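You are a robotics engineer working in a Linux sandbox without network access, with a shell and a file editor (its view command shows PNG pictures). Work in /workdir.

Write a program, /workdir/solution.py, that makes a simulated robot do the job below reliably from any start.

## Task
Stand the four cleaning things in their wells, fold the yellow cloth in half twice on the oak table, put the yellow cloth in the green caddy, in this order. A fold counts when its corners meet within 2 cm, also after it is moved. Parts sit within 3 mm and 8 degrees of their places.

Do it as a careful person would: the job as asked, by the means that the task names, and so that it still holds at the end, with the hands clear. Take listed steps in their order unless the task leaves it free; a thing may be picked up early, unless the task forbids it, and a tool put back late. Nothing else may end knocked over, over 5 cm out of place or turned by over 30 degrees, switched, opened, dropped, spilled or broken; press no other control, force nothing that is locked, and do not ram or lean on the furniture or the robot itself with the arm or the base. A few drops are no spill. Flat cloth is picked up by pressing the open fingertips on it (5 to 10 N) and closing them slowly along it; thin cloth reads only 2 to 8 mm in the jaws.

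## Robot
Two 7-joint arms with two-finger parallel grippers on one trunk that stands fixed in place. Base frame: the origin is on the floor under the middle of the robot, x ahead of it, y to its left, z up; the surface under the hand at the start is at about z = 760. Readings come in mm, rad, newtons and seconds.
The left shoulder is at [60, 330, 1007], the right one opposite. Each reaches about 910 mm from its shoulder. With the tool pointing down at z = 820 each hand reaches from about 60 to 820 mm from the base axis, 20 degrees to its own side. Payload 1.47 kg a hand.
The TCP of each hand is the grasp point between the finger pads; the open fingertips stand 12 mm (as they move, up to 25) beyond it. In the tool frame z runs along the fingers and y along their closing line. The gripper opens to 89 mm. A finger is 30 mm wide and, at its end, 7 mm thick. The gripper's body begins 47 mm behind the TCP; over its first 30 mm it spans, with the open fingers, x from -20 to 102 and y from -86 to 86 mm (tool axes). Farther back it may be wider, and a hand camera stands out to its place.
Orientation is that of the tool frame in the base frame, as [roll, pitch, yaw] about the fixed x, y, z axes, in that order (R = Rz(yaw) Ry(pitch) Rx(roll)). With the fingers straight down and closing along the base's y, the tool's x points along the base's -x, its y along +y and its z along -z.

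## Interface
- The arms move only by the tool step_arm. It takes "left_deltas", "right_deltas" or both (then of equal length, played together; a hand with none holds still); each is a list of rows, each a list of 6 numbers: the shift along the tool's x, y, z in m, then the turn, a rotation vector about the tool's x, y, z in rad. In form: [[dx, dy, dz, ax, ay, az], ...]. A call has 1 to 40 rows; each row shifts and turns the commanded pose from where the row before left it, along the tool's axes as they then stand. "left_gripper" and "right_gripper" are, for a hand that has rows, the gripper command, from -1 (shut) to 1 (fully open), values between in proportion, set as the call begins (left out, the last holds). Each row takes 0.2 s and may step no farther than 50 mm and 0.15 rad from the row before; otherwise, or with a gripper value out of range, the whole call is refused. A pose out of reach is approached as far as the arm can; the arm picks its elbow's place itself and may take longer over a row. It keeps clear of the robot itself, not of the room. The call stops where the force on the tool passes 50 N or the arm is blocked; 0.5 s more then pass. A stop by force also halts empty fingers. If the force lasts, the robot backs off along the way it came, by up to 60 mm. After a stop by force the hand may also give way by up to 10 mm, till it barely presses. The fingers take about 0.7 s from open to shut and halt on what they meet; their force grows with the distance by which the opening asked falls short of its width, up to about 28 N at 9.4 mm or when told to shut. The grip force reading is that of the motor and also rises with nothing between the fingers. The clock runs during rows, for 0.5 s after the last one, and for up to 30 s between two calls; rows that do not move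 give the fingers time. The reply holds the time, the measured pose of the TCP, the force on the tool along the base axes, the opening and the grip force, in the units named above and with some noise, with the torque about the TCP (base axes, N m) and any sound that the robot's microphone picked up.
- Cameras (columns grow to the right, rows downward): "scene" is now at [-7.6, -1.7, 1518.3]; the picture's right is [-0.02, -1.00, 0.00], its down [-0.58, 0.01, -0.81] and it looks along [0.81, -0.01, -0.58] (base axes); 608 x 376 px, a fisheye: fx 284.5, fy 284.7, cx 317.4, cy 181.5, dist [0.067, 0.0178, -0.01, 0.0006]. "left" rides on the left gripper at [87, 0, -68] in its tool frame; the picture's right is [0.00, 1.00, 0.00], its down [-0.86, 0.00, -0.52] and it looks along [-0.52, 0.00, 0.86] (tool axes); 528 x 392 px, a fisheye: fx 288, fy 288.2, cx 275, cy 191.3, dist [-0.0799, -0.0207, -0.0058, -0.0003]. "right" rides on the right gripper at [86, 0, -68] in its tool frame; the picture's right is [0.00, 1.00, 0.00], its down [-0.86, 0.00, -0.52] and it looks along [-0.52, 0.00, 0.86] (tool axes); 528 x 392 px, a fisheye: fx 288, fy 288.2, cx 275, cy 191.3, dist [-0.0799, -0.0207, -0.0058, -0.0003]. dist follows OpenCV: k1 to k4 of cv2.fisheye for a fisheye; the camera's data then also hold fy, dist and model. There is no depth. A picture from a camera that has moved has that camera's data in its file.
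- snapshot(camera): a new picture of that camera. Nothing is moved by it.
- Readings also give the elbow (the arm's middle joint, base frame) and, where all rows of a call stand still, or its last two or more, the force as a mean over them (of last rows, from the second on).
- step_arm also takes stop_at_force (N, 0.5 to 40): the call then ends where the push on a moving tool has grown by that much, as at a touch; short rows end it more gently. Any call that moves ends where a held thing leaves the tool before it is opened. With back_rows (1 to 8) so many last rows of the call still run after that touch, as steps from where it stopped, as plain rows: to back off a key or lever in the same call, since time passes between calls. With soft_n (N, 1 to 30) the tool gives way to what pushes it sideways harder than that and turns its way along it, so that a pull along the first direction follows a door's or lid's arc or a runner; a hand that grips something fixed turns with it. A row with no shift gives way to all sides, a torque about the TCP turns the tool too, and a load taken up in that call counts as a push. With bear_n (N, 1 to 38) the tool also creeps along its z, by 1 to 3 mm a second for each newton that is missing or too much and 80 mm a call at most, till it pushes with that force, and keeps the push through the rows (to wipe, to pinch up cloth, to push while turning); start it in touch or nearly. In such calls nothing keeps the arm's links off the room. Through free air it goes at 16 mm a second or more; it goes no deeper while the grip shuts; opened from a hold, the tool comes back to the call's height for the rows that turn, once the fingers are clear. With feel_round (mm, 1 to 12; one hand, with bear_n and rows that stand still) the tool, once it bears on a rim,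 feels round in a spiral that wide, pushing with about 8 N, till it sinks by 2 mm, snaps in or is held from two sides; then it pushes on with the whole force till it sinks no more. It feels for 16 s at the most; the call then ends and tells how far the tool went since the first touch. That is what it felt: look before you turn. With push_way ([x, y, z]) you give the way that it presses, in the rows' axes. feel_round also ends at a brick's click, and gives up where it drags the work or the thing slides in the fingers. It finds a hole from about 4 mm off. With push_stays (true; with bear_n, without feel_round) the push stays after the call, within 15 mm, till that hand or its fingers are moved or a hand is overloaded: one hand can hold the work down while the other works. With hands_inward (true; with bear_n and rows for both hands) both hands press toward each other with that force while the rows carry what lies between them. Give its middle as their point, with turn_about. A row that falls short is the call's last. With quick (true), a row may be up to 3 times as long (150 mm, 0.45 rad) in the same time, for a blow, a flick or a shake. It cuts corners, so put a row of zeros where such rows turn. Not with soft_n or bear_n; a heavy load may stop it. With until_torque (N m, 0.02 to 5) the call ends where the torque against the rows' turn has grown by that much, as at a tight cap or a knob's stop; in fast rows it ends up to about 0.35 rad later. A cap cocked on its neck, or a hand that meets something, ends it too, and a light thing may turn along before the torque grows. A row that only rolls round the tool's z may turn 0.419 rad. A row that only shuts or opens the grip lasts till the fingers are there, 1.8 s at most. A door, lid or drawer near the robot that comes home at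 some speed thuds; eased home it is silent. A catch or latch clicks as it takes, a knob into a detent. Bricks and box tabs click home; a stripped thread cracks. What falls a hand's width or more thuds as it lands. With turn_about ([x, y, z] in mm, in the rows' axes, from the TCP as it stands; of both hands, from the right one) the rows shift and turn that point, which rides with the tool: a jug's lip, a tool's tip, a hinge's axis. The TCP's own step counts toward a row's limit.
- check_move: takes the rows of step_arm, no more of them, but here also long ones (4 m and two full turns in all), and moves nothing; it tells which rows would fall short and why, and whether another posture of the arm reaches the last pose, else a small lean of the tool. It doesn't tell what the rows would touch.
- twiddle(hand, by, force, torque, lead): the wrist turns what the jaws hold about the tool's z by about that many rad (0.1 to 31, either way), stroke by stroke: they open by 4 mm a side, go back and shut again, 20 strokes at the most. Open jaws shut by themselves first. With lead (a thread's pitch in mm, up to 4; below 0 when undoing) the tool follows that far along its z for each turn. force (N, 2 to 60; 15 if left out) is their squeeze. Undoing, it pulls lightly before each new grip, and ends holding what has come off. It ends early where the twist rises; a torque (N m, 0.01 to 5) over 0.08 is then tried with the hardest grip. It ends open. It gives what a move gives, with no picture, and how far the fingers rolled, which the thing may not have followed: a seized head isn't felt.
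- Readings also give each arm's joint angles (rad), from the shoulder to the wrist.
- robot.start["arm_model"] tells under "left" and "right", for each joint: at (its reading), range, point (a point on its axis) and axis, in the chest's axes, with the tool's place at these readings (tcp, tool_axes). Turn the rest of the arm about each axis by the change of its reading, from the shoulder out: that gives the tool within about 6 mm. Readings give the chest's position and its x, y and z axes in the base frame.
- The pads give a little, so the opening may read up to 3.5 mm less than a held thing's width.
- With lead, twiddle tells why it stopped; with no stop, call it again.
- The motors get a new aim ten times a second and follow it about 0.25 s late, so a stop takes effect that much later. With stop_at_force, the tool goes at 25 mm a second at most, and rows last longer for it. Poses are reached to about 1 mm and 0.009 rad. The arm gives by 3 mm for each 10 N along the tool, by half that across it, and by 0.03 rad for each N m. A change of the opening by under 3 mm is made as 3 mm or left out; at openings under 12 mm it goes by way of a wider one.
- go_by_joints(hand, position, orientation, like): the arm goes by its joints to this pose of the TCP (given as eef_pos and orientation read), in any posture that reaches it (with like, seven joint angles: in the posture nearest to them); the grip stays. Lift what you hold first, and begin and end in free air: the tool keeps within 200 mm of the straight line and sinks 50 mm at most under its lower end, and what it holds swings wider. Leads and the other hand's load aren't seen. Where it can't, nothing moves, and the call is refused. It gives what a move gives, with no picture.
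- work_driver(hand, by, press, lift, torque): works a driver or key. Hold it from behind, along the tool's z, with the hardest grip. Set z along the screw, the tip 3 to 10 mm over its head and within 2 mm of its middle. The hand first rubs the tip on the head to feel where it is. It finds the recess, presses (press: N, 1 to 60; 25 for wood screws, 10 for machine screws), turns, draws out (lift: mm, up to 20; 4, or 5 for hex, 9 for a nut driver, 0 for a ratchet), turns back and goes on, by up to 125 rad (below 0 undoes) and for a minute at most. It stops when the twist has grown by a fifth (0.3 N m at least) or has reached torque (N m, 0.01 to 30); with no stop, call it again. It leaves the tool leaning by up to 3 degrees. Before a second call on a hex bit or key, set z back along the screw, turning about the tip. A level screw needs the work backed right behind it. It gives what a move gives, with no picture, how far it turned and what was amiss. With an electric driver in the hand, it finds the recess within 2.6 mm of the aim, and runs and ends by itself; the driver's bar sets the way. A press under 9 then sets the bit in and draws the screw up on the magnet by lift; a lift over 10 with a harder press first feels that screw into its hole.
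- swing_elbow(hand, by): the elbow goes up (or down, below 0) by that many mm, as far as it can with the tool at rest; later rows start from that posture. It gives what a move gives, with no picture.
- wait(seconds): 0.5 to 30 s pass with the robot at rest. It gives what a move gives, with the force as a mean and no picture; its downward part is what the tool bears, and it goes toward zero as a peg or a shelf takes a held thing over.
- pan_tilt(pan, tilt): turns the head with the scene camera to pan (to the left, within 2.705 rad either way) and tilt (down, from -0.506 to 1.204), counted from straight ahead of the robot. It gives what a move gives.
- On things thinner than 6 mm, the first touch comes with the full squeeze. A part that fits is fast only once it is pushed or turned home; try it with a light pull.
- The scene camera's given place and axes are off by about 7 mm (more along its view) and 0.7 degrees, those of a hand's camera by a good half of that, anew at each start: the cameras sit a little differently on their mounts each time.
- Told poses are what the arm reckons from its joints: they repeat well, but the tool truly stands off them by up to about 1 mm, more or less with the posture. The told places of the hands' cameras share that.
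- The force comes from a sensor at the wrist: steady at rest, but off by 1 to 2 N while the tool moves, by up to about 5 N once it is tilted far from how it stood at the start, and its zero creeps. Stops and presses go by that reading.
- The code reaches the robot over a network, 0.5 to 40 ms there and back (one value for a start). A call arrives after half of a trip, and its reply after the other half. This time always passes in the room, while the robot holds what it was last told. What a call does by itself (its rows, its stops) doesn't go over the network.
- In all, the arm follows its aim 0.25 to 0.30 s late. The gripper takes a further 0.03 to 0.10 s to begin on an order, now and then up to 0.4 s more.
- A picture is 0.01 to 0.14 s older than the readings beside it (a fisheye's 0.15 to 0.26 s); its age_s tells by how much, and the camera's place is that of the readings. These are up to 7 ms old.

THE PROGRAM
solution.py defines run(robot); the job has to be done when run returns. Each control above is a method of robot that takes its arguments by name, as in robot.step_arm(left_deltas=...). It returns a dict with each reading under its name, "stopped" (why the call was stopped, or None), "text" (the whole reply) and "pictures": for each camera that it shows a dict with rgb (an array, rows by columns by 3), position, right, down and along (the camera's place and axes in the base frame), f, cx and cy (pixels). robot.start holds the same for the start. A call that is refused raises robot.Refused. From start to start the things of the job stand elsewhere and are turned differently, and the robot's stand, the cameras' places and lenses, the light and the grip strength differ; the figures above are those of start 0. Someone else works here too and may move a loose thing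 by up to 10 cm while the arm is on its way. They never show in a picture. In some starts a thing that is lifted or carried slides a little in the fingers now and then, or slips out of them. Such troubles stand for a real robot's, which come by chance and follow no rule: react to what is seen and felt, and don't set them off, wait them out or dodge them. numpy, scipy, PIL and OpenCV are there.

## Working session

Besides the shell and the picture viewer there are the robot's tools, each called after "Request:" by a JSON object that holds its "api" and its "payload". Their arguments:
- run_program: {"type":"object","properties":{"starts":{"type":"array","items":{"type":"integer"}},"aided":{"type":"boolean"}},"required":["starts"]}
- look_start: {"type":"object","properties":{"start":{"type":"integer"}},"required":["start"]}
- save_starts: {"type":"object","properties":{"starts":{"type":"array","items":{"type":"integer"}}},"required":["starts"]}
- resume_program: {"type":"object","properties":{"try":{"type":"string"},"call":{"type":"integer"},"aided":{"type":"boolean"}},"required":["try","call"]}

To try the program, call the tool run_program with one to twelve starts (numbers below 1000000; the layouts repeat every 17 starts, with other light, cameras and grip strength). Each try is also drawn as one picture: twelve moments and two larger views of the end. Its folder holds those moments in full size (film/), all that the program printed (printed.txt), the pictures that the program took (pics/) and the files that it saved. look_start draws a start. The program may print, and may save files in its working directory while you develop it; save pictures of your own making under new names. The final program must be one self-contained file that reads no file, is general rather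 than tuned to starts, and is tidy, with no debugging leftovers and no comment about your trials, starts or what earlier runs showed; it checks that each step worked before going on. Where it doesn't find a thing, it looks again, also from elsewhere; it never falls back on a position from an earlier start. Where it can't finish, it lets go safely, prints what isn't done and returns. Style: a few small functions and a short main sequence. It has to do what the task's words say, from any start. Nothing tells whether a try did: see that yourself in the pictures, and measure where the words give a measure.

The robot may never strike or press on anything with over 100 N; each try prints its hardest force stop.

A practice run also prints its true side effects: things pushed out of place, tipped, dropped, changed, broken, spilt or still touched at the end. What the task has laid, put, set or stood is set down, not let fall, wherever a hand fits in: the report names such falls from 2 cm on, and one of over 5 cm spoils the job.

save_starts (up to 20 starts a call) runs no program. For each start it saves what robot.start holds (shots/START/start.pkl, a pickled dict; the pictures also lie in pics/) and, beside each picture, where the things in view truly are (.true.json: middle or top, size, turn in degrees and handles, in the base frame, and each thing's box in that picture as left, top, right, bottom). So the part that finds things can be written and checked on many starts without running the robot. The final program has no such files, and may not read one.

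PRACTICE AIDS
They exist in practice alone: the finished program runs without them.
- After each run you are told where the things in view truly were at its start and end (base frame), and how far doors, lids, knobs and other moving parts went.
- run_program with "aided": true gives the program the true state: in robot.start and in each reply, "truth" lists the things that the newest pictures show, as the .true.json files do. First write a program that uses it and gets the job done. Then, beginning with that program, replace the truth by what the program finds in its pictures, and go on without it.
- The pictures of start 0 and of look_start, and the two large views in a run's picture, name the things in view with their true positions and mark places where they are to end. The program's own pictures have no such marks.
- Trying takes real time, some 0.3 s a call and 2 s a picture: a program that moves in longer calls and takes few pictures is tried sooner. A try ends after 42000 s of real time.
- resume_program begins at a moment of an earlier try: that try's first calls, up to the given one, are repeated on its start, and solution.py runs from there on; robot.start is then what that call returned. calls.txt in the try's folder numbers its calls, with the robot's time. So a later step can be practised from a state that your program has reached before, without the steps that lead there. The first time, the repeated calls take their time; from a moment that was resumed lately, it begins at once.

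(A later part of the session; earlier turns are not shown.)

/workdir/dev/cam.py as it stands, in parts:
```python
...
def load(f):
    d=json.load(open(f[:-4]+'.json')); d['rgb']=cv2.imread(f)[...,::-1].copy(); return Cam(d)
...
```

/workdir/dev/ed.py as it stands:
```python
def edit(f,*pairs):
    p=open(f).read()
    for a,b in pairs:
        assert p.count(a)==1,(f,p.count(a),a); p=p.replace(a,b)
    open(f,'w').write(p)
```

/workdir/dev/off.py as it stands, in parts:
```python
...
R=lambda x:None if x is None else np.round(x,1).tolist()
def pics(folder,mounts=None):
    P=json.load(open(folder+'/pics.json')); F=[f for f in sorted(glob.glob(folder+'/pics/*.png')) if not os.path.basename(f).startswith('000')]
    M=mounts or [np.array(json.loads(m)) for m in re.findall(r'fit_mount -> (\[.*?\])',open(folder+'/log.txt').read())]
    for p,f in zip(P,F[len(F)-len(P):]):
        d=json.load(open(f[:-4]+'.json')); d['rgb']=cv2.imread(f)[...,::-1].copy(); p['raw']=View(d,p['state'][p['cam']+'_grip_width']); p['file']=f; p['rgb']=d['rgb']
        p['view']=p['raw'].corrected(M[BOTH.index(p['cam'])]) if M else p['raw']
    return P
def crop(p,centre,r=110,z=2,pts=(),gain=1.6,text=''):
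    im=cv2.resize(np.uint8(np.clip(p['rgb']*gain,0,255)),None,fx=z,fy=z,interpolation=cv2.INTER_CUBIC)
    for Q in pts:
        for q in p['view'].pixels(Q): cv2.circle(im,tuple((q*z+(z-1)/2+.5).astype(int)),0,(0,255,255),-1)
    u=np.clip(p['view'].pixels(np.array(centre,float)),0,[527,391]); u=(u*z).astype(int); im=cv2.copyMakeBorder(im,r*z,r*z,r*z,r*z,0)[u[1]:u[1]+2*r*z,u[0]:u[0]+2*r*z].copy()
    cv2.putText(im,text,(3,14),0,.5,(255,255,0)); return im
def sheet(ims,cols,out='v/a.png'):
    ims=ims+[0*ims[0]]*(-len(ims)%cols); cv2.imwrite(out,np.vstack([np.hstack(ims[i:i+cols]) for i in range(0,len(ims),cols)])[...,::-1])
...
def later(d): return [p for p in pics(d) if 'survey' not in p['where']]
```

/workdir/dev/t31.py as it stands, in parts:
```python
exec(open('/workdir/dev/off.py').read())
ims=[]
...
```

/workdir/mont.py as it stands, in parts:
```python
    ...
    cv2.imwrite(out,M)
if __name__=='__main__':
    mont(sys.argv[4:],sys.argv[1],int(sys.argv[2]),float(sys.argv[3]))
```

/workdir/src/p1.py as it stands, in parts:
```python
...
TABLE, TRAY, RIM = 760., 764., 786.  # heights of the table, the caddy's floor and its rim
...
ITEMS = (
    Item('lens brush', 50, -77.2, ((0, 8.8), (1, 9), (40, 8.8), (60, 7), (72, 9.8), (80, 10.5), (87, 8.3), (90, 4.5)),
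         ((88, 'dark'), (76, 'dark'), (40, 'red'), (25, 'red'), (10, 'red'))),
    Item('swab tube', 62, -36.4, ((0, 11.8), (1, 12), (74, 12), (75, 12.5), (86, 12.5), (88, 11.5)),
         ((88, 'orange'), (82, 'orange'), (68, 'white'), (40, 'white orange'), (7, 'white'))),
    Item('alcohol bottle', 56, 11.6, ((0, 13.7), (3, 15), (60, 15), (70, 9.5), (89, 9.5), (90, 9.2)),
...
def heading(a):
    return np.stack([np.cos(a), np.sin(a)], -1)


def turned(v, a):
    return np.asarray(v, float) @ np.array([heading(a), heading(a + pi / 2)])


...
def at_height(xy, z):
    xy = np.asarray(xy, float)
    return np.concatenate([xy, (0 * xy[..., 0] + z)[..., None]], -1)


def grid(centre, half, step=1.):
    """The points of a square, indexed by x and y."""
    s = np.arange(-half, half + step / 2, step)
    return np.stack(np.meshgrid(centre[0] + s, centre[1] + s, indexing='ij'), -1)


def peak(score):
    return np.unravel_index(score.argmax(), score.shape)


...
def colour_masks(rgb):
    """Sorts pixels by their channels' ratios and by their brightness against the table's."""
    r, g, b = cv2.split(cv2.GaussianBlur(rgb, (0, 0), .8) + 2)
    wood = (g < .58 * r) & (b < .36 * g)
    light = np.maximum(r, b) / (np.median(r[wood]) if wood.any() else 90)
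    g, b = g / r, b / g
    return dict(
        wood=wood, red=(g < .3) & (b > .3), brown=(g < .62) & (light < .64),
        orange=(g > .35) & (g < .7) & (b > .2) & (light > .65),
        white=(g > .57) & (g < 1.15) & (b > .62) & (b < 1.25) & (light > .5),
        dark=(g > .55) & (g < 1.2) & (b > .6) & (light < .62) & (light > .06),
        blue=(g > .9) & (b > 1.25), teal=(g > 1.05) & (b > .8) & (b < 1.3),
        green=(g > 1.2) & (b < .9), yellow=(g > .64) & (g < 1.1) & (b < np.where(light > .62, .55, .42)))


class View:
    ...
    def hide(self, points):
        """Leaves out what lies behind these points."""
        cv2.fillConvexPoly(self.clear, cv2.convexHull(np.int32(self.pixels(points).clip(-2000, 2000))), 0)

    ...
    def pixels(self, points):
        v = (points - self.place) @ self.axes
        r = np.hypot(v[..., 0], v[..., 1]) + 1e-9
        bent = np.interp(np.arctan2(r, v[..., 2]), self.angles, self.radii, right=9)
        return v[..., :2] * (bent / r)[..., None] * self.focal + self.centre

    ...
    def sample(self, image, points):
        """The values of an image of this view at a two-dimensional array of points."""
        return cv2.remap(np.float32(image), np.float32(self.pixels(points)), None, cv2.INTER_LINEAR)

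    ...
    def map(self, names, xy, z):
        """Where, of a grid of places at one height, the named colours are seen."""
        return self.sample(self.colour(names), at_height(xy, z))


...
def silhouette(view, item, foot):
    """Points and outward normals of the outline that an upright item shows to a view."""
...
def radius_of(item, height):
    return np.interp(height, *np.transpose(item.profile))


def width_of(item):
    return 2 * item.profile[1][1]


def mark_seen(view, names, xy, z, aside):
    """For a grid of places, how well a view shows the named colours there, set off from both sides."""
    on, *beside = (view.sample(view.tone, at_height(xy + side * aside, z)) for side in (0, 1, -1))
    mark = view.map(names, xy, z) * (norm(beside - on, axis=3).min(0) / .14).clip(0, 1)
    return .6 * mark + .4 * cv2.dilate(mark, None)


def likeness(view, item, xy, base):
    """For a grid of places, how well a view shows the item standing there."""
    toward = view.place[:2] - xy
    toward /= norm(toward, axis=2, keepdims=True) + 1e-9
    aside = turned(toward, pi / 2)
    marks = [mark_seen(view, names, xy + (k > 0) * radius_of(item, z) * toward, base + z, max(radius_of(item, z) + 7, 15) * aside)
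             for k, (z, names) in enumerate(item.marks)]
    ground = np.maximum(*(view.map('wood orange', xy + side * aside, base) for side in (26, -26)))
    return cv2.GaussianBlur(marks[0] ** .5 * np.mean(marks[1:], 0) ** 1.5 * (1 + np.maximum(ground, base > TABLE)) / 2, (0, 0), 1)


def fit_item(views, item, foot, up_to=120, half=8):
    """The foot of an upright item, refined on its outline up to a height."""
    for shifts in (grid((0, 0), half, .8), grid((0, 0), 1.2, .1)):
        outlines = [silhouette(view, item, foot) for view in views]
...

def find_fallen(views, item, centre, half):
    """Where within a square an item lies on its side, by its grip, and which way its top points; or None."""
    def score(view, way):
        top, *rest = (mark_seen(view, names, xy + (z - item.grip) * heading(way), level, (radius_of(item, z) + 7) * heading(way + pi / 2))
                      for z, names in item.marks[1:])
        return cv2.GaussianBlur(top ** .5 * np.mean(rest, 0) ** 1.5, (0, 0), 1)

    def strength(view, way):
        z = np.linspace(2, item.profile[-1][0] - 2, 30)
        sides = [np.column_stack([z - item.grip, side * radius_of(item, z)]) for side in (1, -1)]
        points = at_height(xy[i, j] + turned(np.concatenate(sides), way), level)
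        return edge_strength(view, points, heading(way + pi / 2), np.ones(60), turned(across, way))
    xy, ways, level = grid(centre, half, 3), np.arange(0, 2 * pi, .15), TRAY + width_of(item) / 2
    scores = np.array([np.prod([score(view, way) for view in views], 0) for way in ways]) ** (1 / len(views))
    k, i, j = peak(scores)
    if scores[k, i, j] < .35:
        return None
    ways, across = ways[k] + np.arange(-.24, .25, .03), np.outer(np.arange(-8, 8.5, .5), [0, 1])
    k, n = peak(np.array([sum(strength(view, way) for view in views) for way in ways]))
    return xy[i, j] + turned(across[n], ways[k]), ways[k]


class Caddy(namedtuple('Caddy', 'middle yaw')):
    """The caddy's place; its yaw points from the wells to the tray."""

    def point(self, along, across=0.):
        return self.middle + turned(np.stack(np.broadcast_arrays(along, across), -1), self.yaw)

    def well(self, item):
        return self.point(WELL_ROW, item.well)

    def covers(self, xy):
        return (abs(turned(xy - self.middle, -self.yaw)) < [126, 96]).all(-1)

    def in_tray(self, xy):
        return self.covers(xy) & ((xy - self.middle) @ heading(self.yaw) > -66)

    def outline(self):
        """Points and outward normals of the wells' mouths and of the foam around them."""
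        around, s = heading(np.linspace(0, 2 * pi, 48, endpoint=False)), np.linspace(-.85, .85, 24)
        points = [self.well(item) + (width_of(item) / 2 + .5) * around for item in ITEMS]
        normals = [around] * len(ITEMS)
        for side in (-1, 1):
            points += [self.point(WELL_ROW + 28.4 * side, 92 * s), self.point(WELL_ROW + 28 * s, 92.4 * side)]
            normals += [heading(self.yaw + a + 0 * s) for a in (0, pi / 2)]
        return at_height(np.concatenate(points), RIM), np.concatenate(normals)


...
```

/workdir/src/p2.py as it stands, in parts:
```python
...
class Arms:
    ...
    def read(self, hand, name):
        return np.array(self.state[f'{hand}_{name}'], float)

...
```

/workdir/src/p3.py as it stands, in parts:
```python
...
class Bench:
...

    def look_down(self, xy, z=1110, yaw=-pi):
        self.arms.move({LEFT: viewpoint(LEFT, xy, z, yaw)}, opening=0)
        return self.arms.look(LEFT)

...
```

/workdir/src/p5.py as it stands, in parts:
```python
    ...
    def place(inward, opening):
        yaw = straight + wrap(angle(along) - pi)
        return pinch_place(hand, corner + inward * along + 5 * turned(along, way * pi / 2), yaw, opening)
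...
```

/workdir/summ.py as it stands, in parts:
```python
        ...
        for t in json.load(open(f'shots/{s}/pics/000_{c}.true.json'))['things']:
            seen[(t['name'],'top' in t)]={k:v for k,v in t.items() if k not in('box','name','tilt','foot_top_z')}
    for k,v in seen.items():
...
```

View /workdir/v/a.png

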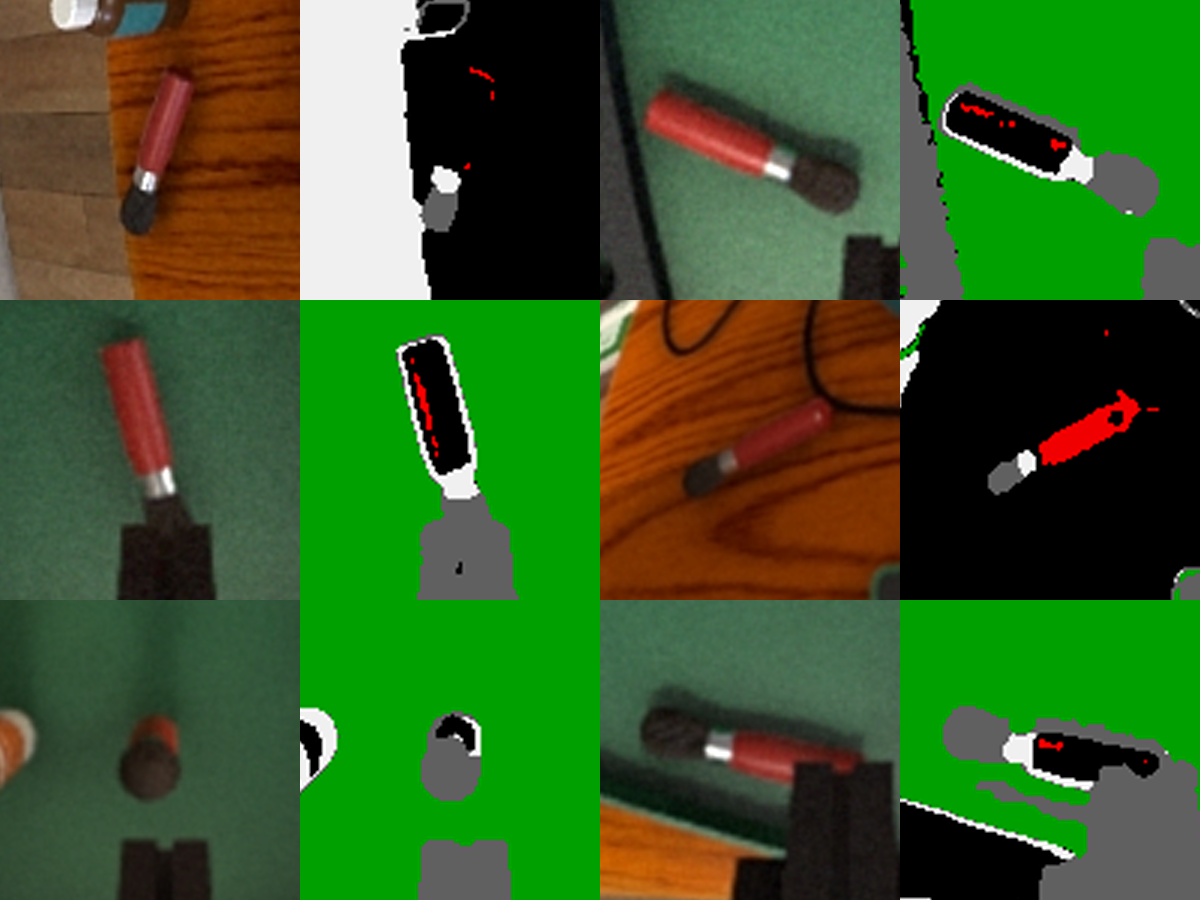

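```bash
cd /workdir && python - <<'E'
exec(open('dev/ed.py').read())
edit('src/p1.py',("red=(g < .3) & (b > .3),","red=(g < np.where(b > .6, .45, .3)) & (b > .3),"))
E
cat > dev/t32.py <<'E'
exec(open('/workdir/dev/off.py').read())
from multiprocessing import Pool
def scores(views,item,centre,half):
    xy, ways, level = grid(centre, half, 3), np.arange(0, 2 * pi, .15), TRAY + width_of(item) / 2
    def score(view, way):
        top, *rest = (mark_seen(view, names, xy + (z - item.grip) * heading(way), level, (radius_of(item, z) + 7) * heading(way + pi / 2)) for z, names in item.marks[1:])
        return cv2.GaussianBlur(top ** .5 * np.mean(rest, 0) ** 1.5, (0, 0), 1)
    return xy,(np.array([np.prod([score(view, way) for view in views], 0) for way in ways]) ** (1 / len(views))).max(0)
def job(d):
    P=[p for p in later(d) if p['where'][-2:]==['locate','look_down']]; out=[]
    pairs=[(a,b) for a,b in zip(P,P[1:]) if norm(b['view'].place[:2]-a['view'].place[:2]-70)<12]
    for a,b in pairs[:14]:
        c=(a['view'].place[:2]+b['view'].place[:2])/2; row=[]
        for item in ITEMS:
            t=b['truth'][item.name]; xy,s=scores([a['view'],b['view']],item,c,180); near=norm(xy-t['centre'][:2],axis=2)<(35 if t['tilt']>45 else 0)
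            f=s*~(norm(xy-t['centre'][:2],axis=2)<(90 if t['tilt']>45 else 0))
            row.append(f"{'%.2f'%s[near].max() if near.any() else ' -- '}/{f.max():.2f}{R(xy[peak(f)].round()) if f.max()>.25 else ''}")
        out.append(f"{d[-2:]} c{b['call']} {R(c.round())} "+' | '.join(row))
    return out
if __name__=='__main__':
    for o in Pool(6).map(job,sorted(glob.glob('runs/052_*'))): print('\n'.join(o).replace('.0,',',').replace('.0]',']'))
E
nproc; time python dev/t32.py
```

```text
2
Still running in the background as job /tmp/bash_jobs.1000/8a480c4cd0a6 (pid 3373).
```

```bash
cd /workdir; cat /tmp/bash_jobs.1000/8a480c4cd0a6/rc; cat /tmp/bash_jobs.1000/8a480c4cd0a6/stdout | tail -90; cat /tmp/bash_jobs.1000/8a480c4cd0a6/stderr | tail; ps aux | grep t32 | head; grep -n "red=" src/p1.py
```

```text
2
agent     3416  0.0  0.0   4320  2680 ?        S    17:51   0:00 grep t32
90:        wood=wood, red=(g < np.where(b > .6, .45, .3)) & (b > .3), brown=(g < .62) & (light < .64),cat: /tmp/bash_jobs.1000/8a480c4cd0a6/rc: No such file or directory
```

```bash
cd /workdir && kill -- -$(cat /tmp/bash_jobs.1000/8a480c4cd0a6/pid) 2>/dev/null; free -m | head -2; python - <<'E'
exec(open('dev/ed.py').read())
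edit('dev/off.py',("def pics(folder,mounts=None):","def pics(folder,mounts=None,keep=lambda p:True):"),
("        d=json.load(open(f[:-4]+'.json'))","        if not keep(p): continue\n        d=json.load(open(f[:-4]+'.json'))"),
("    return P\n","    return [p for p in P if 'view' in p]\n"))
edit('dev/t32.py',("P=[p for p in later(d) if p['where'][-2:]==['locate','look_down']]","P=pics(d,keep=lambda p:p['where'][-2:]==['locate','look_down'])"),
("pairs[:14]","pairs[:9]"),
("for o in Pool(6).map(job,sorted(glob.glob('runs/052_*'))): print('\\n'.join(o).replace('.0,',',').replace('.0]',']'))","for o in map(job,sorted(glob.glob('runs/052_*'))): print('\\n'.join(o).replace('.0,',',').replace('.0]',']'),flush=True)"))
E
time timeout 560 python dev/t32.py
```

```text
               total        used        free      shared  buff/cache   available
Mem:            3984         281        3795          13          62        3702
t0 c51 [555, 189]  -- /0.05 |  -- /0.25[438, 84] |  -- /0.28[684, 243] |  -- /0.17
t0 c57 [520, 418] 0.93/0.08 |  -- /0.36[514, 499] |  -- /0.32[592, 475] |  -- /0.18
t0 c63 [520, 218]  -- /0.00 |  -- /0.32[430, 155] |  -- /0.15 |  -- /0.00
t0 c69 [520, 18]  -- /0.00 |  -- /0.26[433, -72] |  -- /0.08 |  -- /0.00
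t0 c75 [700, 418] 0.00/0.00 |  -- /0.24 |  -- /0.31[739, 247] |  -- /0.16
t0 c81 [700, 217]  -- /0.05 |  -- /0.54[838, 37] |  -- /0.40[835, 82] |  -- /0.50[823, 64]
t0 c87 [699, 18]  -- /0.10 |  -- /0.36[825, 18] |  -- /0.47[837, 90] |  -- /0.44[792, 57]
t0 c115 [555, 188]  -- /0.05 | 0.93/0.28[438, 83] |  -- /0.30[474, 344] |  -- /0.17
t0 c121 [601, 220]  -- /0.08 | 0.93/0.32[439, 109] |  -- /0.60[748, 268] |  -- /0.40[751, 55]
t1 c51 [561, 80]  -- /0.14 |  -- /0.23 |  -- /0.17 |  -- /0.16
t1 c96 [560, 80]  -- /0.18 |  -- /0.26[494, 197] | 0.50/0.24 |  -- /0.28[458, 53]
t1 c102 [519, 188]  -- /0.32[597, 341] |  -- /0.37[432, 137] | 0.50/0.27[459, 77] |  -- /0.29[459, 53]
t1 c119 [571, 172]  -- /0.31[592, 346] |  -- /0.41[445, 82] | 0.48/0.29[631, 25] |  -- /0.46[463, 52]
t1 c136 [570, 173]  -- /0.30[594, 344] |  -- /0.40[447, 86] |  -- /0.31[630, 20] |  -- /0.46[462, 53]
t1 c142 [517, 416]  -- /0.07 |  -- /0.26[421, 248] |  -- /0.16 |  -- /0.00
t1 c148 [518, 216]  -- /0.20 |  -- /0.39[434, 159] |  -- /0.23 |  -- /0.41[464, 48]
t1 c193 [561, 81]  -- /0.10 | 0.90/0.26[501, 21] |  -- /0.26[576, 6] |  -- /0.30[459, 57]
t1 c199 [569, 187]  -- /0.21 | 0.88/0.41[440, 85] |  -- /0.38[485, 31] |  -- /0.47[461, 52]
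12 c52 [590, -100] 0.96/0.18 |  -- /0.21 |  -- /0.18 |  -- /0.14
12 c58 [518, 418]  -- /0.00 |  -- /0.19 |  -- /0.29[560, 358] |  -- /0.00
12 c64 [518, 218]  -- /0.01 |  -- /0.27[434, 95] |  -- /0.27[548, 359] |  -- /0.00
12 c70 [518, 18] 0.82/0.01 |  -- /0.30[431, -9] |  -- /0.20 |  -- /0.00
12 c76 [698, 418]  -- /0.00 |  -- /0.33[746, 307] |  -- /0.31[764, 337] |  -- /0.30[752, 304]
12 c82 [698, 217]  -- /0.03 |  -- /0.49[848, 37] |  -- /0.49[530, 367] |  -- /0.22
12 c88 [698, 18] 0.00/0.09 |  -- /0.36[824, -66] |  -- /0.36[650, 90] |  -- /0.42[761, -45]
12 c130 [589, -100] 0.91/0.14 |  -- /0.26[460, 8] | 0.41/0.26[634, -16] |  -- /0.14
12 c136 [510, -15] 0.85/0.01 |  -- /0.35[486, -9] | 0.39/0.25 |  -- /0.00
13 c52 [558, -57]  -- /0.21 |  -- /0.28[708, -135] |  -- /0.27[675, -108] |  -- /0.25[702, -96]
13 c58 [520, 418] 0.05/0.00 |  -- /0.42[583, 244] |  -- /0.26[451, 262] |  -- /0.48[427, 265]
13 c64 [519, 218] 0.00/0.02 |  -- /0.28[387, 125] |  -- /0.13 |  -- /0.04
13 c70 [519, 19] 0.00/0.23 |  -- /0.22 |  -- /0.24 |  -- /0.11
13 c76 [700, 417] 0.37/0.00 |  -- /0.37[571, 237] |  -- /0.15 |  -- /0.00
13 c82 [700, 217] 0.96/0.04 |  -- /0.29[799, 37] |  -- /0.37[826, 64] |  -- /0.00
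13 c99 [545, -34] 0.98/0.25[680, -100] |  -- /0.25[704, -133] |  -- /0.26[692, -73] |  -- /0.20
13 c116 [536, -26]  -- /0.24 |  -- /0.21 |  -- /0.28[677, -104] |  -- /0.19
13 c122 [519, 418]  -- /0.00 |  -- /0.40[582, 244] |  -- /0.29[450, 262] |  -- /0.48[429, 265]
t5 c51 [527, 194] 0.85/0.16 |  -- /0.27[701, 14] |  -- /0.22 |  -- /0.24
t5 c57 [517, 420] 0.71/0.02 |  -- /0.33[391, 309] |  -- /0.26[505, 342] |  -- /0.19
t5 c63 [503, 235] 0.96/0.08 |  -- /0.30[386, 145] |  -- /0.16 |  -- /0.10
t5 c69 [517, 220] 0.96/0.12 |  -- /0.29[388, 127] |  -- /0.18 |  -- /0.20
t5 c75 [516, 20]  -- /0.21 |  -- /0.18 |  -- /0.18 |  -- /0.05
t5 c81 [695, 420] 0.31/0.13 |  -- /0.20 |  -- /0.22 |  -- /0.00
t5 c87 [697, 220] 0.00/0.11 |  -- /0.33[817, 67] |  -- /0.47[802, 79] |  -- /0.45[790, 61]
t5 c93 [697, 20]  -- /0.27[859, -160] |  -- /0.64[877, -160] |  -- /0.64[841, -160] |  -- /0.48[733, 62]
t5 c121 [528, 194] 0.80/0.11 |  -- /0.34[702, 14] |  -- /0.22 |  -- /0.26[699, 56]
t9 c51 [594, 33]  -- /0.16 |  -- /0.21 |  -- /0.32[753, -0] |  -- /0.23
t9 c60 [765, 28]  -- /0.07 |  -- /0.42[843, -14] |  -- /0.53[810, 22] |  -- /0.36[783, 10]
t9 c66 [517, 420]  -- /0.00 |  -- /0.41[493, 267] |  -- /0.51[517, 285] |  -- /0.22
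t9 c72 [516, 219]  -- /0.00 |  -- /0.41[507, 399] |  -- /0.40[522, 366] |  -- /0.18
t9 c78 [516, 20]  -- /0.00 |  -- /0.21 |  -- /0.11 |  -- /0.00
t9 c84 [696, 420]  -- /0.12 |  -- /0.31[537, 258] |  -- /0.69[519, 285] |  -- /0.00
t9 c90 [697, 221]  -- /0.08 |  -- /0.24 |  -- /0.47[847, 41] |  -- /0.27[523, 386]
t9 c96 [696, 19]  -- /0.15 |  -- /0.39[834, -2] |  -- /0.58[810, 22] |  -- /0.34[759, -11]
t9 c124 [593, 32]  -- /0.19 |  -- /0.16 |  -- /0.33[752, -1] |  -- /0.23
real	5m14.126s
user	5m13.610s
sys	0m0.468s
```

```bash
cd /workdir && cat > dev/t33.py <<'E'
exec(open('/workdir/dev/off.py').read())
ims=[]
for s,c in ((1,96),(12,130),(5,166),(9,340),(13,233),(0,200)):
    p=pics(f'runs/052_start{s}',keep=lambda p:p['call']==c)[0]; v=p['view']; t=p['truth']['alcohol bottle']
    a=crop(p,t['centre'],50,3,gain=1.5)
    m=np.zeros_like(p['rgb']); m[v.masks['orange']]=(150,70,0); m[v.masks['brown']]=(70,30,0); m[v.masks['teal']]=(0,150,150); m[v.masks['green']]=(0,100,0); m[v.masks['white']]=150;  m[v.masks['blue']]=(0,0,150); m[v.masks['red']]=(150,0,0)
    ims+=[a,crop(dict(p,rgb=m),t['centre'],50,3)]
sheet(ims,4)
E
python dev/t33.py
```

```text
(no output)
```

View /workdir/v/a.png

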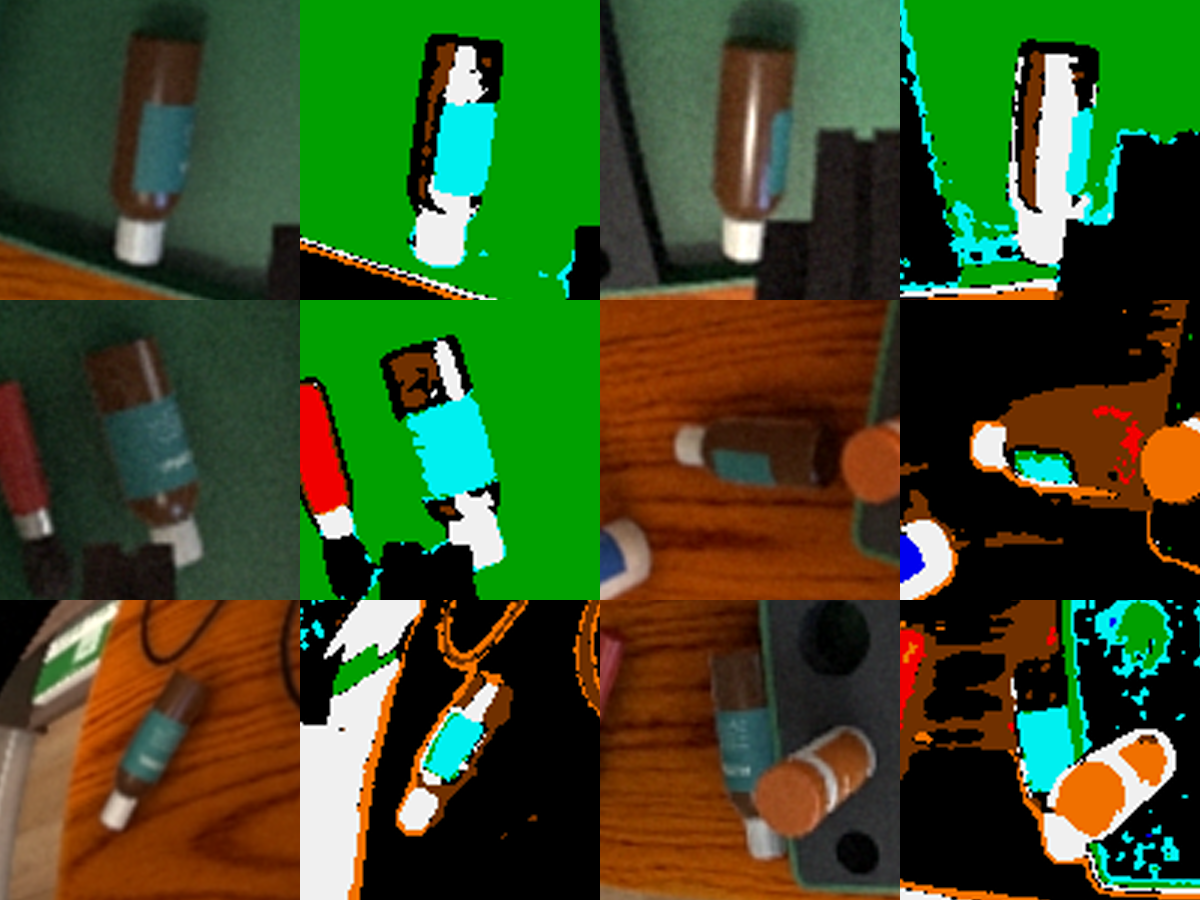

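```bash
cd /workdir && cat > dev/t34.py <<'E'
exec(open('/workdir/dev/off.py').read())
for s in range(17):
    for cam in ('left','right'):
        f=glob.glob(f'shots/{s}/pics/*{cam}.png')
        if not f: continue
        rgb=cv2.imread(f[0])[...,::-1].astype(np.float32); m=colour_masks(rgb); r,g,b=cv2.split(cv2.GaussianBlur(rgb,(0,0),.8)+2); w=m['wood']&(r>40)
        print(s,cam[0],np.percentile((b/g)[w],[50,90]).round(2),end=' | ')
print()
for s,c in ((0,115),(1,193),(9,124),(5,121),(13,180)):
    p=pics(f'runs/052_start{s}',keep=lambda p:p['call']==c)[0]; v=p['view']; t=p['truth']['swab tube']; r,g,b=cv2.split(cv2.GaussianBlur(v.rgb,(0,0),.8)+2)
    u=v.pixels(np.array(t['centre'])).astype(int); k=np.zeros(r.shape,bool); k[u[1]-14:u[1]+14,u[0]-14:u[0]+14]=1; k&=v.masks['orange']
    print(s,np.percentile((b/g)[k],[10,50]).round(2),np.percentile((g/r)[k],[10,50]).round(2),np.percentile((b/g)[v.masks['wood']&(r>40)],[50,90]).round(2))
E
python dev/t34.py
```

```text
0 l [0.12 0.27] | 0 r [0.1  0.25] | 1 l [0.15 0.31] | 1 r [0.1  0.25] | 2 l [0.18 0.31] | 2 r [0.1  0.29] | 3 l [0.11 0.27] | 3 r [0.11 0.25] | 4 l [0.1  0.28] | 4 r [0.1  0.24] | 5 l [0.17 0.31] | 5 r [0.09 0.24] | 6 l [0.08 0.27] | 6 r [0.1  0.26] | 7 l [0.17 0.32] | 7 r [0.1  0.26] | 8 l [0.23 0.33] | 8 r [0.1  0.28] | 9 l [0.17 0.3 ] | 9 r [0.1  0.24] | 10 l [0.13 0.27] | 10 r [0.1  0.27] | 11 l [0.2  0.32] | 11 r [0.11 0.27] | 12 l [0.09 0.27] | 12 r [0.09 0.27] | 13 l [0.09 0.26] | 13 r [0.1  0.22] | 14 l [0.17 0.3 ] | 14 r [0.08 0.26] | 15 l [0.17 0.32] | 15 r [0.1  0.26] | 16 l [0.13 0.29] | 16 r [0.08 0.26] | 
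0 [0.33 0.43] [0.48 0.51] [0.09 0.19]
1 [0.38 0.49] [0.5  0.55] [0.09 0.19]
9 [0.29 0.4 ] [0.44 0.49] [0.1  0.21]
5 [0.4  0.44] [0.48 0.5 ] [0.09 0.19]
13 [0.44 0.47] [0.47 0.5 ] [0.1 0.2]
```

```bash
cd /workdir && python - <<'E'
import re
p=open('src/p1.py').read()
a=p.index('def find_fallen'); b=p.index('class Caddy')
p=p[:a]+'''def find_fallen(views, item, centre, half):
    """Where within a square an item lies on its side, by its grip, and which way its top points; or None."""
    def share(masks):
        points = at_height(grid(centre, half + 90, 2), TRAY + width_of(item) / 2)
        seen = sum(view.sample(view.clear, points) for view in views)
        return sum(view.sample(mask * view.clear, points) for view, mask in zip(views, masks)) / np.maximum(seen, 1)

    def mean(image, part):
        return cv2.matchTemplate(image, np.float32(part / part.sum()), cv2.TM_CCORR)
    ground = [view.colour('green yellow') | view.masks['wood'] & ~view.masks['orange'] for view in views]
    thing, colour = share([1 - mask for mask in ground]), share([view.colour(item.marks[0][1]) for view in views])
    ways, length, scores = np.arange(0, 2 * pi, .08), item.profile[-1][0], []
    for way in ways:
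        z, aside = np.moveaxis(turned(grid((0, 0), 90, 2), -way) + [item.grip, 0], -1, 0)
        out = np.maximum(abs(aside) - radius_of(item, z), abs(z - length / 2) - length / 2)
        shape = mean(thing, out < 0) - mean(thing, (out > 1) & (out < 8))
        scores.append(shape * mean(colour, (out < -2) & (z > length - 14)).clip(0) ** .5)
    k, i, j = peak(np.array(scores))
    return (grid(centre, half, 2)[i, j], ways[k]) if scores[k][i, j] > .45 else None


'''+p[b:]
# back to the single likeness function
a=p.index('def mark_seen'); b=p.index('    ground = np.maximum(*(view.map')
p=p[:a]+'''def likeness(view, item, xy, base):
    """For a grid of places, how well a view shows the item's colours there, set off from both sides."""
    toward = view.place[:2] - xy
    toward /= norm(toward, axis=2, keepdims=True) + 1e-9
    aside, marks = turned(toward, pi / 2), []
    for k, (z, names) in enumerate(item.marks):
        r = radius_of(item, z)
        front = xy + (k > 0) * r * toward
        on, *beside = (view.sample(view.tone, at_height(front + side * max(r + 7, 15) * aside, base + z))
                       for side in (0, 1, -1))
        contrast = norm(beside - on, axis=3).min(0)
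        mark = view.map(names, front, base + z) * (contrast / .14).clip(0, 1)
        marks.append(.6 * mark + .4 * cv2.dilate(mark, None))
'''+p[b:]
open('src/p1.py','w').write(p)
E
cat > dev/t32.py <<'E'
exec(open('/workdir/dev/off.py').read())
import inspect
src=open('/workdir/src/p1.py').read(); src=src[src.index('def find_fallen'):src.index('class Caddy')]
exec(src[:src.index('    k, i, j = peak')].replace('find_fallen','scores')+'    return grid(centre,half,2),np.max(scores,0),ways[np.argmax(scores,0)]\n')
def job(d):
    P=pics(d,keep=lambda p:p['where'][-2:]==['locate','look_down']); out=[]
    pairs=[(a,b) for a,b in zip(P,P[1:]) if norm(b['view'].place[:2]-a['view'].place[:2]-70)<12]; last=None
    for a,b in pairs:
        c=(a['view'].place[:2]+b['view'].place[:2])/2; row=[]; key=(tuple((c/30).round()),str([b['truth'][i.name]['tilt'] for i in ITEMS]))
        if key==last: continue
        last=key; show=False
        for item in ITEMS:
            t=b['truth'][item.name]; xy,s,w=scores([a['view'],b['view']],item,c,180); dist=norm(xy-t['centre'][:2],axis=2); near=dist<(35 if t['tilt']>45 else 0)
            f=s*~(dist<(70 if t['tilt']>45 else 0)); e=''
            if near.any():
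                i=peak(s*near); err=turned(t['centre'][:2]-xy[i],-w[i])+[item.grip-item.profile[-1][0]/2,0]; e='%.2f(%d,%d)'%(s[i],*err.round())
            row.append(f"{e}/{'%.2f'%f.max()+str(R(xy[peak(f)].round())) if f.max()>.33 else ''}"); show|=f.max()>.33 or (near.any() and norm(t['centre'][:2]-c)<150)
        if show: out.append(f"{d[-2:]} c{b['call']} {R(c.round())} "+' | '.join(row))
    return out
for o in map(job,sorted(glob.glob('runs/052_*'))): print('\n'.join(o).replace('.0,',',').replace('.0]',']'),flush=True)
E
time timeout 560 python dev/t32.py
```

```text
t0 c51 [555, 189] /0.57[593, 319] | /0.40[419, 201] | /0.52[729, 221] | /0.35[731, 215]
t0 c57 [520, 418] 0.86(1,-3)/0.56[606, 318] | /0.53[542, 474] | /0.41[358, 354] | /
t0 c63 [520, 218] /0.55[604, 320] | / | /0.37[384, 234] | /
t0 c69 [520, 18] /0.41[360, -40] | / | /0.41[362, -44] | /
t0 c75 [700, 418] 0.80(0,-2)/0.53[600, 318] | /0.62[540, 476] | /0.42[578, 516] | /
t0 c81 [700, 217] /0.55[588, 319] | / | /0.38[880, 203] | /
t0 c87 [699, 18] /0.54[761, 184] | /0.64[529, 52] | /0.35[813, 28] | /0.51[767, 30]
t0 c115 [555, 188] /0.55[593, 318] | 0.82(-2,2)/0.39[419, 202] | /0.86[583, 246] | /0.34[731, 216]
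t0 c121 [601, 220] /0.57[603, 320] | 0.85(-2,1)/0.45[433, 250] | /0.85[581, 246] | /0.34[729, 216]
t0 c138 [556, 202] /0.58[604, 320] | 0.84(-2,-1)/0.46[420, 218] | /0.86[584, 194] | /0.34[730, 216]
t0 c155 [556, 202] /0.55[604, 320] | /0.44[420, 216] | /0.50[728, 220] | /0.34[732, 216]
t0 c200 [555, 188] /0.53[605, 320] | /0.37[419, 200] | 0.20(19,-33)/0.52[727, 222] | /0.34[731, 216]
t0 c206 [521, 418] 0.86(-1,-2)/0.57[605, 318] | /0.56[543, 476] | 0.63(0,2)/0.43[537, 476] | /
t0 c238 [556, 187] /0.54[604, 319] | /0.37[418, 201] | 0.19(17,-33)/0.53[602, 205] | 0.81(1,1)/
t0 c255 [556, 202] /0.55[592, 318] | /0.44[420, 214] | 0.48(-3,-1)/0.55[608, 204] | 0.85(3,-3)/
t0 c272 [557, 202] /0.55[591, 318] | /0.45[419, 216] | 0.46(-4,-1)/0.47[393, 230] | /
t1 c51 [561, 80] /0.57[589, 52] | / | /0.50[389, 10] | /
t1 c96 [560, 80] /0.56[590, 50] | / | 0.90(1,1)/0.47[394, 12] | /0.33[426, 8]
t1 c102 [519, 188] /0.51[587, 50] | / | 0.92(0,0)/0.37[351, 222] | /
t1 c119 [571, 172] /0.55[589, 50] | /0.44[433, 124] | 0.92(1,1)/0.46[391, 214] | /
t1 c136 [570, 173] /0.52[588, 51] | /0.46[432, 125] | /0.47[390, 215] | /
t1 c142 [517, 416] /0.43[355, 356] | / | /0.41[359, 354] | /
t1 c148 [518, 216] /0.50[590, 48] | / | /0.37[356, 246] | /
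t1 c193 [561, 81] /0.52[591, 51] | 0.73(-6,0)/ | /0.84[567, 157] | /0.34[473, 73]
t1 c199 [569, 187] /0.49[423, 137] | 0.79(-2,-1)/0.46[437, 141] | /0.87[565, 155] | /
t1 c233 [572, 172] /0.49[592, 48] | /0.35[734, 24] | /0.51[402, 100] | /
t1 c278 [560, 81] 0.81(-1,0)/0.45[588, 51] | /0.56[502, 143] | /0.46[392, 13] | /0.34[416, 27]
t1 c284 [518, 416] /0.43[358, 356] | / | /0.41[350, 346] | /
t1 c290 [517, 216] 0.86(0,-1)/0.44[349, 152] | /0.55[495, 144] | /0.36[369, 238] | /
t1 c296 [518, 16] 0.80(-1,0)/0.40[358, -42] | /0.43[496, 146] | /0.41[360, -46] | /
t1 c302 [500, 173] 0.84(0,0)/0.45[592, 49] | /0.55[492, 145] | /0.36[358, 191] | /
t1 c308 [697, 416] / | /0.50[521, 344] | /0.33[567, 532] | /
t1 c314 [698, 216] 0.12(13,-26)/0.53[764, 190] | / | / | /0.34[766, 74]
t1 c320 [699, 16] 0.23(13,31)/0.52[763, 186] | /0.45[565, 56] | /0.50[519, 58] | /0.51[769, 30]
12 c52 [590, -100] 0.79(1,1)/0.52[596, 58] | /0.48[454, -88] | /0.46[410, -184] | /0.45[760, -34]
12 c58 [518, 418] /0.43[350, 352] | / | /0.41[344, 344] | /
12 c64 [518, 218] /0.51[606, 56] | /0.40[580, 38] | /0.37[360, 242] | /
12 c70 [518, 18] 0.86(0,1)/0.55[608, 60] | /0.40[574, 12] | /0.41[362, -46] | /
12 c76 [698, 418] /0.39[518, 450] | /0.37[550, 334] | /0.46[876, 438] | /
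12 c82 [698, 217] /0.53[762, 91] | /0.49[546, 155] | /0.38[852, 63] | /
12 c88 [698, 18] 0.49(0,-4)/0.51[606, 60] | /0.37[578, 12] | /0.39[812, -72] | /0.49[768, -68]
12 c130 [589, -100] 0.85(0,1)/0.55[595, 56] | /0.45[469, -90] | 0.84(-1,1)/0.47[431, -204] | /0.46[761, -34]
12 c136 [510, -15] 0.84(1,3)/0.55[608, 61] | /0.45[626, -7] | 0.86(0,0)/0.41[346, -81] | /
12 c151 [509, -14] 0.82(0,2)/0.56[609, 60] | /0.48[633, -10] | 0.88(0,0)/0.41[349, -80] | /
12 c215 [642, -20] 0.85(2,2)/0.59[594, 58] | /0.51[642, -10] | 0.85(-2,1)/0.43[810, -72] | /0.48[766, -68]
12 c232 [572, -64] 0.69(-1,2)/0.56[664, -20] | /0.45[436, -54] | 0.60(3,3)/0.54[398, -138] | /
12 c238 [625, 98] 0.73(0,2)/0.57[665, -24] | /0.38[451, 130] | 0.61(4,1)/0.42[573, -60] | /0.33[759, -26]
12 c255 [564, -4] 0.60(1,-1)/0.43[550, -18] | /0.36[442, 110] | 0.66(0,2)/0.47[388, -80] | /
12 c272 [513, 62] 0.79(1,1)/0.57[545, 202] | / | 0.60(1,0)/0.41[349, -6] | /
12 c289 [593, 78] 0.65(0,0)/0.49[727, 26] | /0.48[433, 10] | 0.33(3,-5)/0.51[415, -0] | /0.36[769, -42]
12 c303 [587, 75] 0.58(1,-1)/0.55[727, 27] | /0.46[431, 11] | 0.55(-1,-4)/0.49[411, -1] | /0.38[765, -37]
12 c320 [607, -25] 0.88(2,0)/0.46[503, 31] | /0.41[637, 67] | 0.79(0,1)/0.46[433, -137] | /0.50[769, -73]
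12 c337 [580, 48] 0.58(0,-1)/0.53[734, -6] | /0.43[432, -8] | 0.53(-1,-5)/0.50[408, -24] | /0.34[760, -60]
12 c355 [601, -48] 0.62(1,2)/0.56[667, 10] | 0.49(-5,-5)/0.36[521, 40] | 0.90(0,0)/0.55[733, 84] | /0.46[767, -74]
12 c361 [728, 25] /0.56[616, -45] | 0.46(-2,-3)/0.36[908, -89] | 0.90(-3,0)/0.55[736, 85] | /0.51[776, -75]
12 c367 [743, 80] /0.50[615, -46] | 0.47(-3,-3)/0.39[579, 110] | 0.88(-2,1)/0.53[739, 84] | /0.46[777, -74]
12 c381 [711, 52] 0.01(-28,11)/0.55[617, -44] | 0.46(-2,-4)/ | 0.91(-3,1)/0.54[735, 84] | /0.43[775, -74]
13 c52 [558, -57] /0.54[596, 81] | / | /0.47[382, -171] | /0.47[718, -81]
13 c58 [520, 418] 0.14(20,-32)/0.43[342, 350] | /0.37[684, 390] | /0.44[340, 344] | /0.33[416, 238]
13 c64 [519, 218] 0.18(4,-12)/0.55[597, 78] | /0.42[369, 240] | /0.50[341, 256] | /
13 c70 [519, 19] 0.00(2,-33)/0.56[597, 81] | /0.35[373, -37] | /0.51[347, -51] | /
13 c76 [700, 417] 0.18(15,29)/0.39[526, 447] | /0.56[530, 351] | /0.59[578, 237] | /
13 c82 [700, 217] 0.82(0,0)/0.53[592, 77] | /0.52[570, 257] | /0.46[714, 207] | /
13 c99 [545, -34] 0.86(1,-1)/0.57[597, 82] | /0.37[375, -100] | /0.47[381, -136] | /0.47[713, -82]
13 c116 [536, -26] /0.56[598, 82] | /0.38[374, -90] | /0.48[356, -100] | /0.48[714, -80]
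13 c122 [519, 418] /0.44[343, 352] | /0.36[379, 368] | /0.44[339, 344] | /0.33[417, 238]
13 c128 [520, 219] /0.53[598, 79] | /0.43[378, 281] | /0.49[342, 255] | /
13 c134 [520, 18] /0.56[600, 82] | /0.35[372, 36] | /0.52[346, -52] | /
13 c140 [699, 418] /0.39[519, 450] | /0.56[535, 354] | /0.58[577, 238] | /
13 c146 [699, 218] /0.55[591, 78] | /0.54[571, 256] | /0.46[573, 254] | /
13 c152 [700, 18] /0.57[582, 82] | /0.35[780, -126] | /0.44[766, -124] | /0.46[720, -120]
13 c180 [559, -57] /0.46[603, 81] | /0.34[547, 37] | /0.48[383, -171] | /0.45[719, -81]
13 c233 [560, -60] /0.51[598, 80] | / | /0.49[382, -172] | /0.44[718, -80]
13 c239 [519, 419] /0.44[343, 351] | /0.38[379, 367] | 0.23(43,9)/0.44[441, 269] | /
13 c248 [449, 277] /0.49[561, 113] | / | /0.37[297, 297] | /
13 c307 [561, -59] /0.50[599, 81] | / | /0.50[575, 9] | 0.73(3,0)/0.45[719, -81]
t5 c51 [527, 194] 0.87(1,1)/0.54[611, 204] | /0.50[527, 242] | /0.44[519, 240] | /0.35[707, 72]
t5 c57 [517, 420] 0.52(5,5)/0.48[607, 240] | /0.52[525, 242] | /0.50[519, 242] | /
t5 c63 [503, 235] 0.87(0,0)/0.55[611, 205] | /0.44[527, 243] | /0.44[337, 265] | /
t5 c69 [517, 220] 0.87(1,1)/0.54[609, 218] | /0.45[527, 242] | /0.45[347, 250] | /
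t5 c75 [516, 20] /0.43[612, 200] | /0.38[370, 36] | /0.53[342, -56] | /
t5 c81 [695, 420] 0.39(-7,-2)/0.44[631, 308] | /0.62[523, 242] | /0.53[517, 242] | /
t5 c87 [697, 220] 0.16(-5,-8)/0.50[609, 204] | / | /0.44[849, 204] | /
t5 c93 [697, 20] /0.53[715, 188] | /0.54[517, 58] | /0.42[849, 94] | /0.49[719, 32]
t5 c121 [528, 194] 0.87(1,1)/0.55[612, 206] | /0.50[528, 242] | /0.44[520, 240] | /0.36[708, 74]
t5 c166 [527, 193] 0.85(1,0)/0.55[611, 205] | /0.38[375, 131] | 0.91(-1,1)/0.45[377, 257] | /0.37[707, 73]
t5 c183 [488, 241] 0.87(-1,2)/0.55[610, 207] | /0.37[512, 309] | 0.89(-1,2)/0.44[338, 261] | /
t5 c200 [489, 242] 0.86(-1,2)/0.55[611, 206] | /0.34[511, 306] | /0.45[335, 264] | /
t5 c245 [529, 194] 0.67(-1,2)/0.52[353, 122] | /0.38[377, 132] | /0.50[527, 256] | 0.47(4,-2)/0.36[709, 74]
t5 c251 [573, 269] 0.67(0,3)/0.52[711, 191] | / | /0.50[523, 255] | 0.50(6,0)/
t5 c269 [489, 242] 0.86(-1,1)/0.52[615, 204] | /0.34[519, 290] | /0.56[501, 230] | 0.86(0,0)/
t5 c287 [490, 242] 0.69(0,3)/0.52[614, 204] | /0.33[368, 248] | /0.45[336, 266] | /
t9 c51 [594, 33] /0.50[658, 145] | /0.46[428, 57] | /0.47[432, -75] | /0.43[764, 19]
t9 c60 [765, 28] /0.51[643, 150] | /0.33[831, -24] | /0.47[935, 42] | /0.44[773, -18]
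t9 c66 [517, 420] /0.44[347, 350] | /0.44[491, 266] | /0.49[489, 260] | /
t9 c72 [516, 219] /0.54[664, 143] | /0.39[372, 233] | /0.37[392, 223] | /
t9 c78 [516, 20] /0.45[662, 144] | / | /0.41[352, -52] | /
t9 c84 [696, 420] / | /0.51[536, 352] | /0.33[548, 274] | /
t9 c90 [697, 221] /0.51[657, 145] | / | /0.38[549, 295] | /
t9 c96 [696, 19] /0.49[644, 149] | /0.33[830, -23] | /0.36[790, -23] | /0.41[770, -19]
t9 c124 [593, 32] /0.49[659, 146] | /0.45[429, 58] | /0.46[431, -78] | /0.44[763, 18]
t9 c136 [519, 254] /0.52[663, 144] | 0.65(-4,0)/0.38[383, 264] | /0.63[519, 268] | /
t9 c150 [509, 301] /0.49[665, 141] | 0.65(-2,-1)/0.42[371, 311] | /0.63[531, 269] | /
t9 c270 [578, 49] /0.52[660, 145] | 0.69(0,2)/0.47[428, 115] | /0.83[610, 41] | /0.35[758, -17]
t9 c287 [566, 56] /0.53[660, 146] | /0.50[428, 112] | /0.50[394, 86] | /
t9 c340 [593, 33] /0.50[659, 145] | /0.48[429, 105] | /0.46[433, -73] | /0.46[763, 19]
t9 c346 [750, 1] /0.52[644, 149] | /0.37[878, -151] | /0.45[930, 43] | /0.43[772, -19]
t9 c352 [812, 21] /0.53[642, 149] | /0.34[936, -129] | /0.47[932, 43] | /0.44[772, -17]
real	1m51.229s
user	1m50.473s
sys	0m0.896s
```

```bash
cd /workdir && python - <<'E'
exec(open('dev/ed.py').read())
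edit('src/p1.py',
("""    thing, colour = share([1 - mask for mask in ground]), share([view.colour(item.marks[0][1]) for view in views])
""","""    thing = share([1 - mask for mask in ground])
    cap, body = (share([view.colour(item.marks[k][1]) for view in views]) for k in (0, 3))
"""),
("""        scores.append(shape * mean(colour, (out < -2) & (z > length - 14)).clip(0) ** .5)
""","""        colours = mean(cap, (out < -2) & (z > length - 14)).clip(0, .8) * mean(body, (out < -2) & (z < 55)).clip(0, .5)
        scores.append(shape * colours / .4)
"""))
E
cat > dev/t32.py <<'E'
exec(open('/workdir/dev/off.py').read())
src=open('/workdir/src/p1.py').read(); src=src[src.index('def find_fallen'):src.index('class Caddy')]
exec(src[:src.index('    k, i, j = peak')].replace('find_fallen','scores')+'    return grid(centre,half,2),np.max(scores,0),ways[np.argmax(scores,0)]\n')
TR={i.name:[] for i in ITEMS}; FA={i.name:[] for i in ITEMS}
for d in sorted(glob.glob('runs/052_*')):
    P=pics(d,keep=lambda p:p['where'][-2:]==['locate','look_down']); last=None
    for a,b in [(a,b) for a,b in zip(P,P[1:]) if norm(b['view'].place[:2]-a['view'].place[:2]-70)<12]:
        c=(a['view'].place[:2]+b['view'].place[:2])/2; key=(tuple((c/30).round()),str([b['truth'][i.name]['tilt'] for i in ITEMS]))
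        if key==last: continue
        last=key; T=b['truth']
        for item in ITEMS:
            V=[copy.copy(x['view']) for x in (a,b)]
            for v in V:
                v.clear=v.clear.copy()
                for o in ITEMS:
                    t=T[o.name]
                    if o!=item and t['tilt']<10: v.hide(silhouette(v,o,np.array([*t['centre'][:2],t['foot_top_z'][0]]))[0])
            t=T[item.name]; xy,s,w=scores(V,item,c,180); dist=norm(xy-t['centre'][:2],axis=2); near=dist<(35 if t['tilt']>45 else 0)
            f=s*(dist>70)*np.all([norm(xy-T[o.name]['centre'][:2],axis=2)>60 for o in ITEMS if T[o.name]['tilt']>45]+[dist>0],0)
            if near.any() and norm(t['centre'][:2]-c)<130: TR[item.name].append(round(float((s*near).max()),2))
            FA[item.name].append((round(float(f.max()),2),d[-2:],b['call'],R(xy[peak(f)].round())))
for n in TR: print(n,sorted(TR[n]),'\n   false',sorted(FA[n])[::-1][:5])
E
time timeout 560 python dev/t32.py
```

```text
lens brush [0.58, 0.58, 0.62, 0.65, 0.67, 0.67, 0.69, 0.79, 0.81, 0.83, 0.83, 0.84, 0.84, 0.84, 0.85, 0.85, 0.85, 0.86, 0.86, 0.86, 0.86, 0.86, 0.87, 0.87, 0.87, 0.87, 0.87, 0.87, 0.88, 0.88] 
   false [(0.25, '12', 130, [635.0, 44.0]), (0.25, '12', 52, [588.0, 62.0]), (0.23, '12', 70, [586.0, 62.0]), (0.23, '12', 64, [586.0, 62.0]), (0.22, 't9', 340, [765.0, 27.0])]
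swab tube [0.49, 0.5, 0.51, 0.65, 0.69, 0.75, 0.8, 0.85, 0.87, 0.89, 0.89] 
   false [(0.66, 't0', 87, [541.0, 46.0]), (0.59, 't5', 93, [517.0, 60.0]), (0.57, 't9', 84, [536.0, 352.0]), (0.56, '13', 140, [535.0, 354.0]), (0.56, '13', 76, [530.0, 351.0])]
alcohol bottle [0.33, 0.54, 0.55, 0.59, 0.59, 0.6, 0.62, 0.63, 0.63, 0.64, 0.66, 0.72, 0.89, 0.9, 0.9, 0.91, 0.92, 0.93] 
   false [(0.44, '12', 367, [923.0, 104.0]), (0.42, '12', 381, [891.0, 108.0]), (0.41, 't9', 60, [817.0, -22.0]), (0.39, 't9', 352, [784.0, -21.0]), (0.37, '12', 361, [908.0, 109.0])]
screen spray [0.49, 0.5, 0.8, 0.81, 0.85, 0.86] 
   false [(0.54, '13', 116, [714.0, -80.0]), (0.53, '12', 361, [774.0, -75.0]), (0.53, '12', 320, [767.0, -73.0]), (0.52, 't0', 87, [767.0, 30.0]), (0.52, '13', 99, [715.0, -80.0])]
real	3m6.100s
user	3m2.966s
sys	0m1.064s
```

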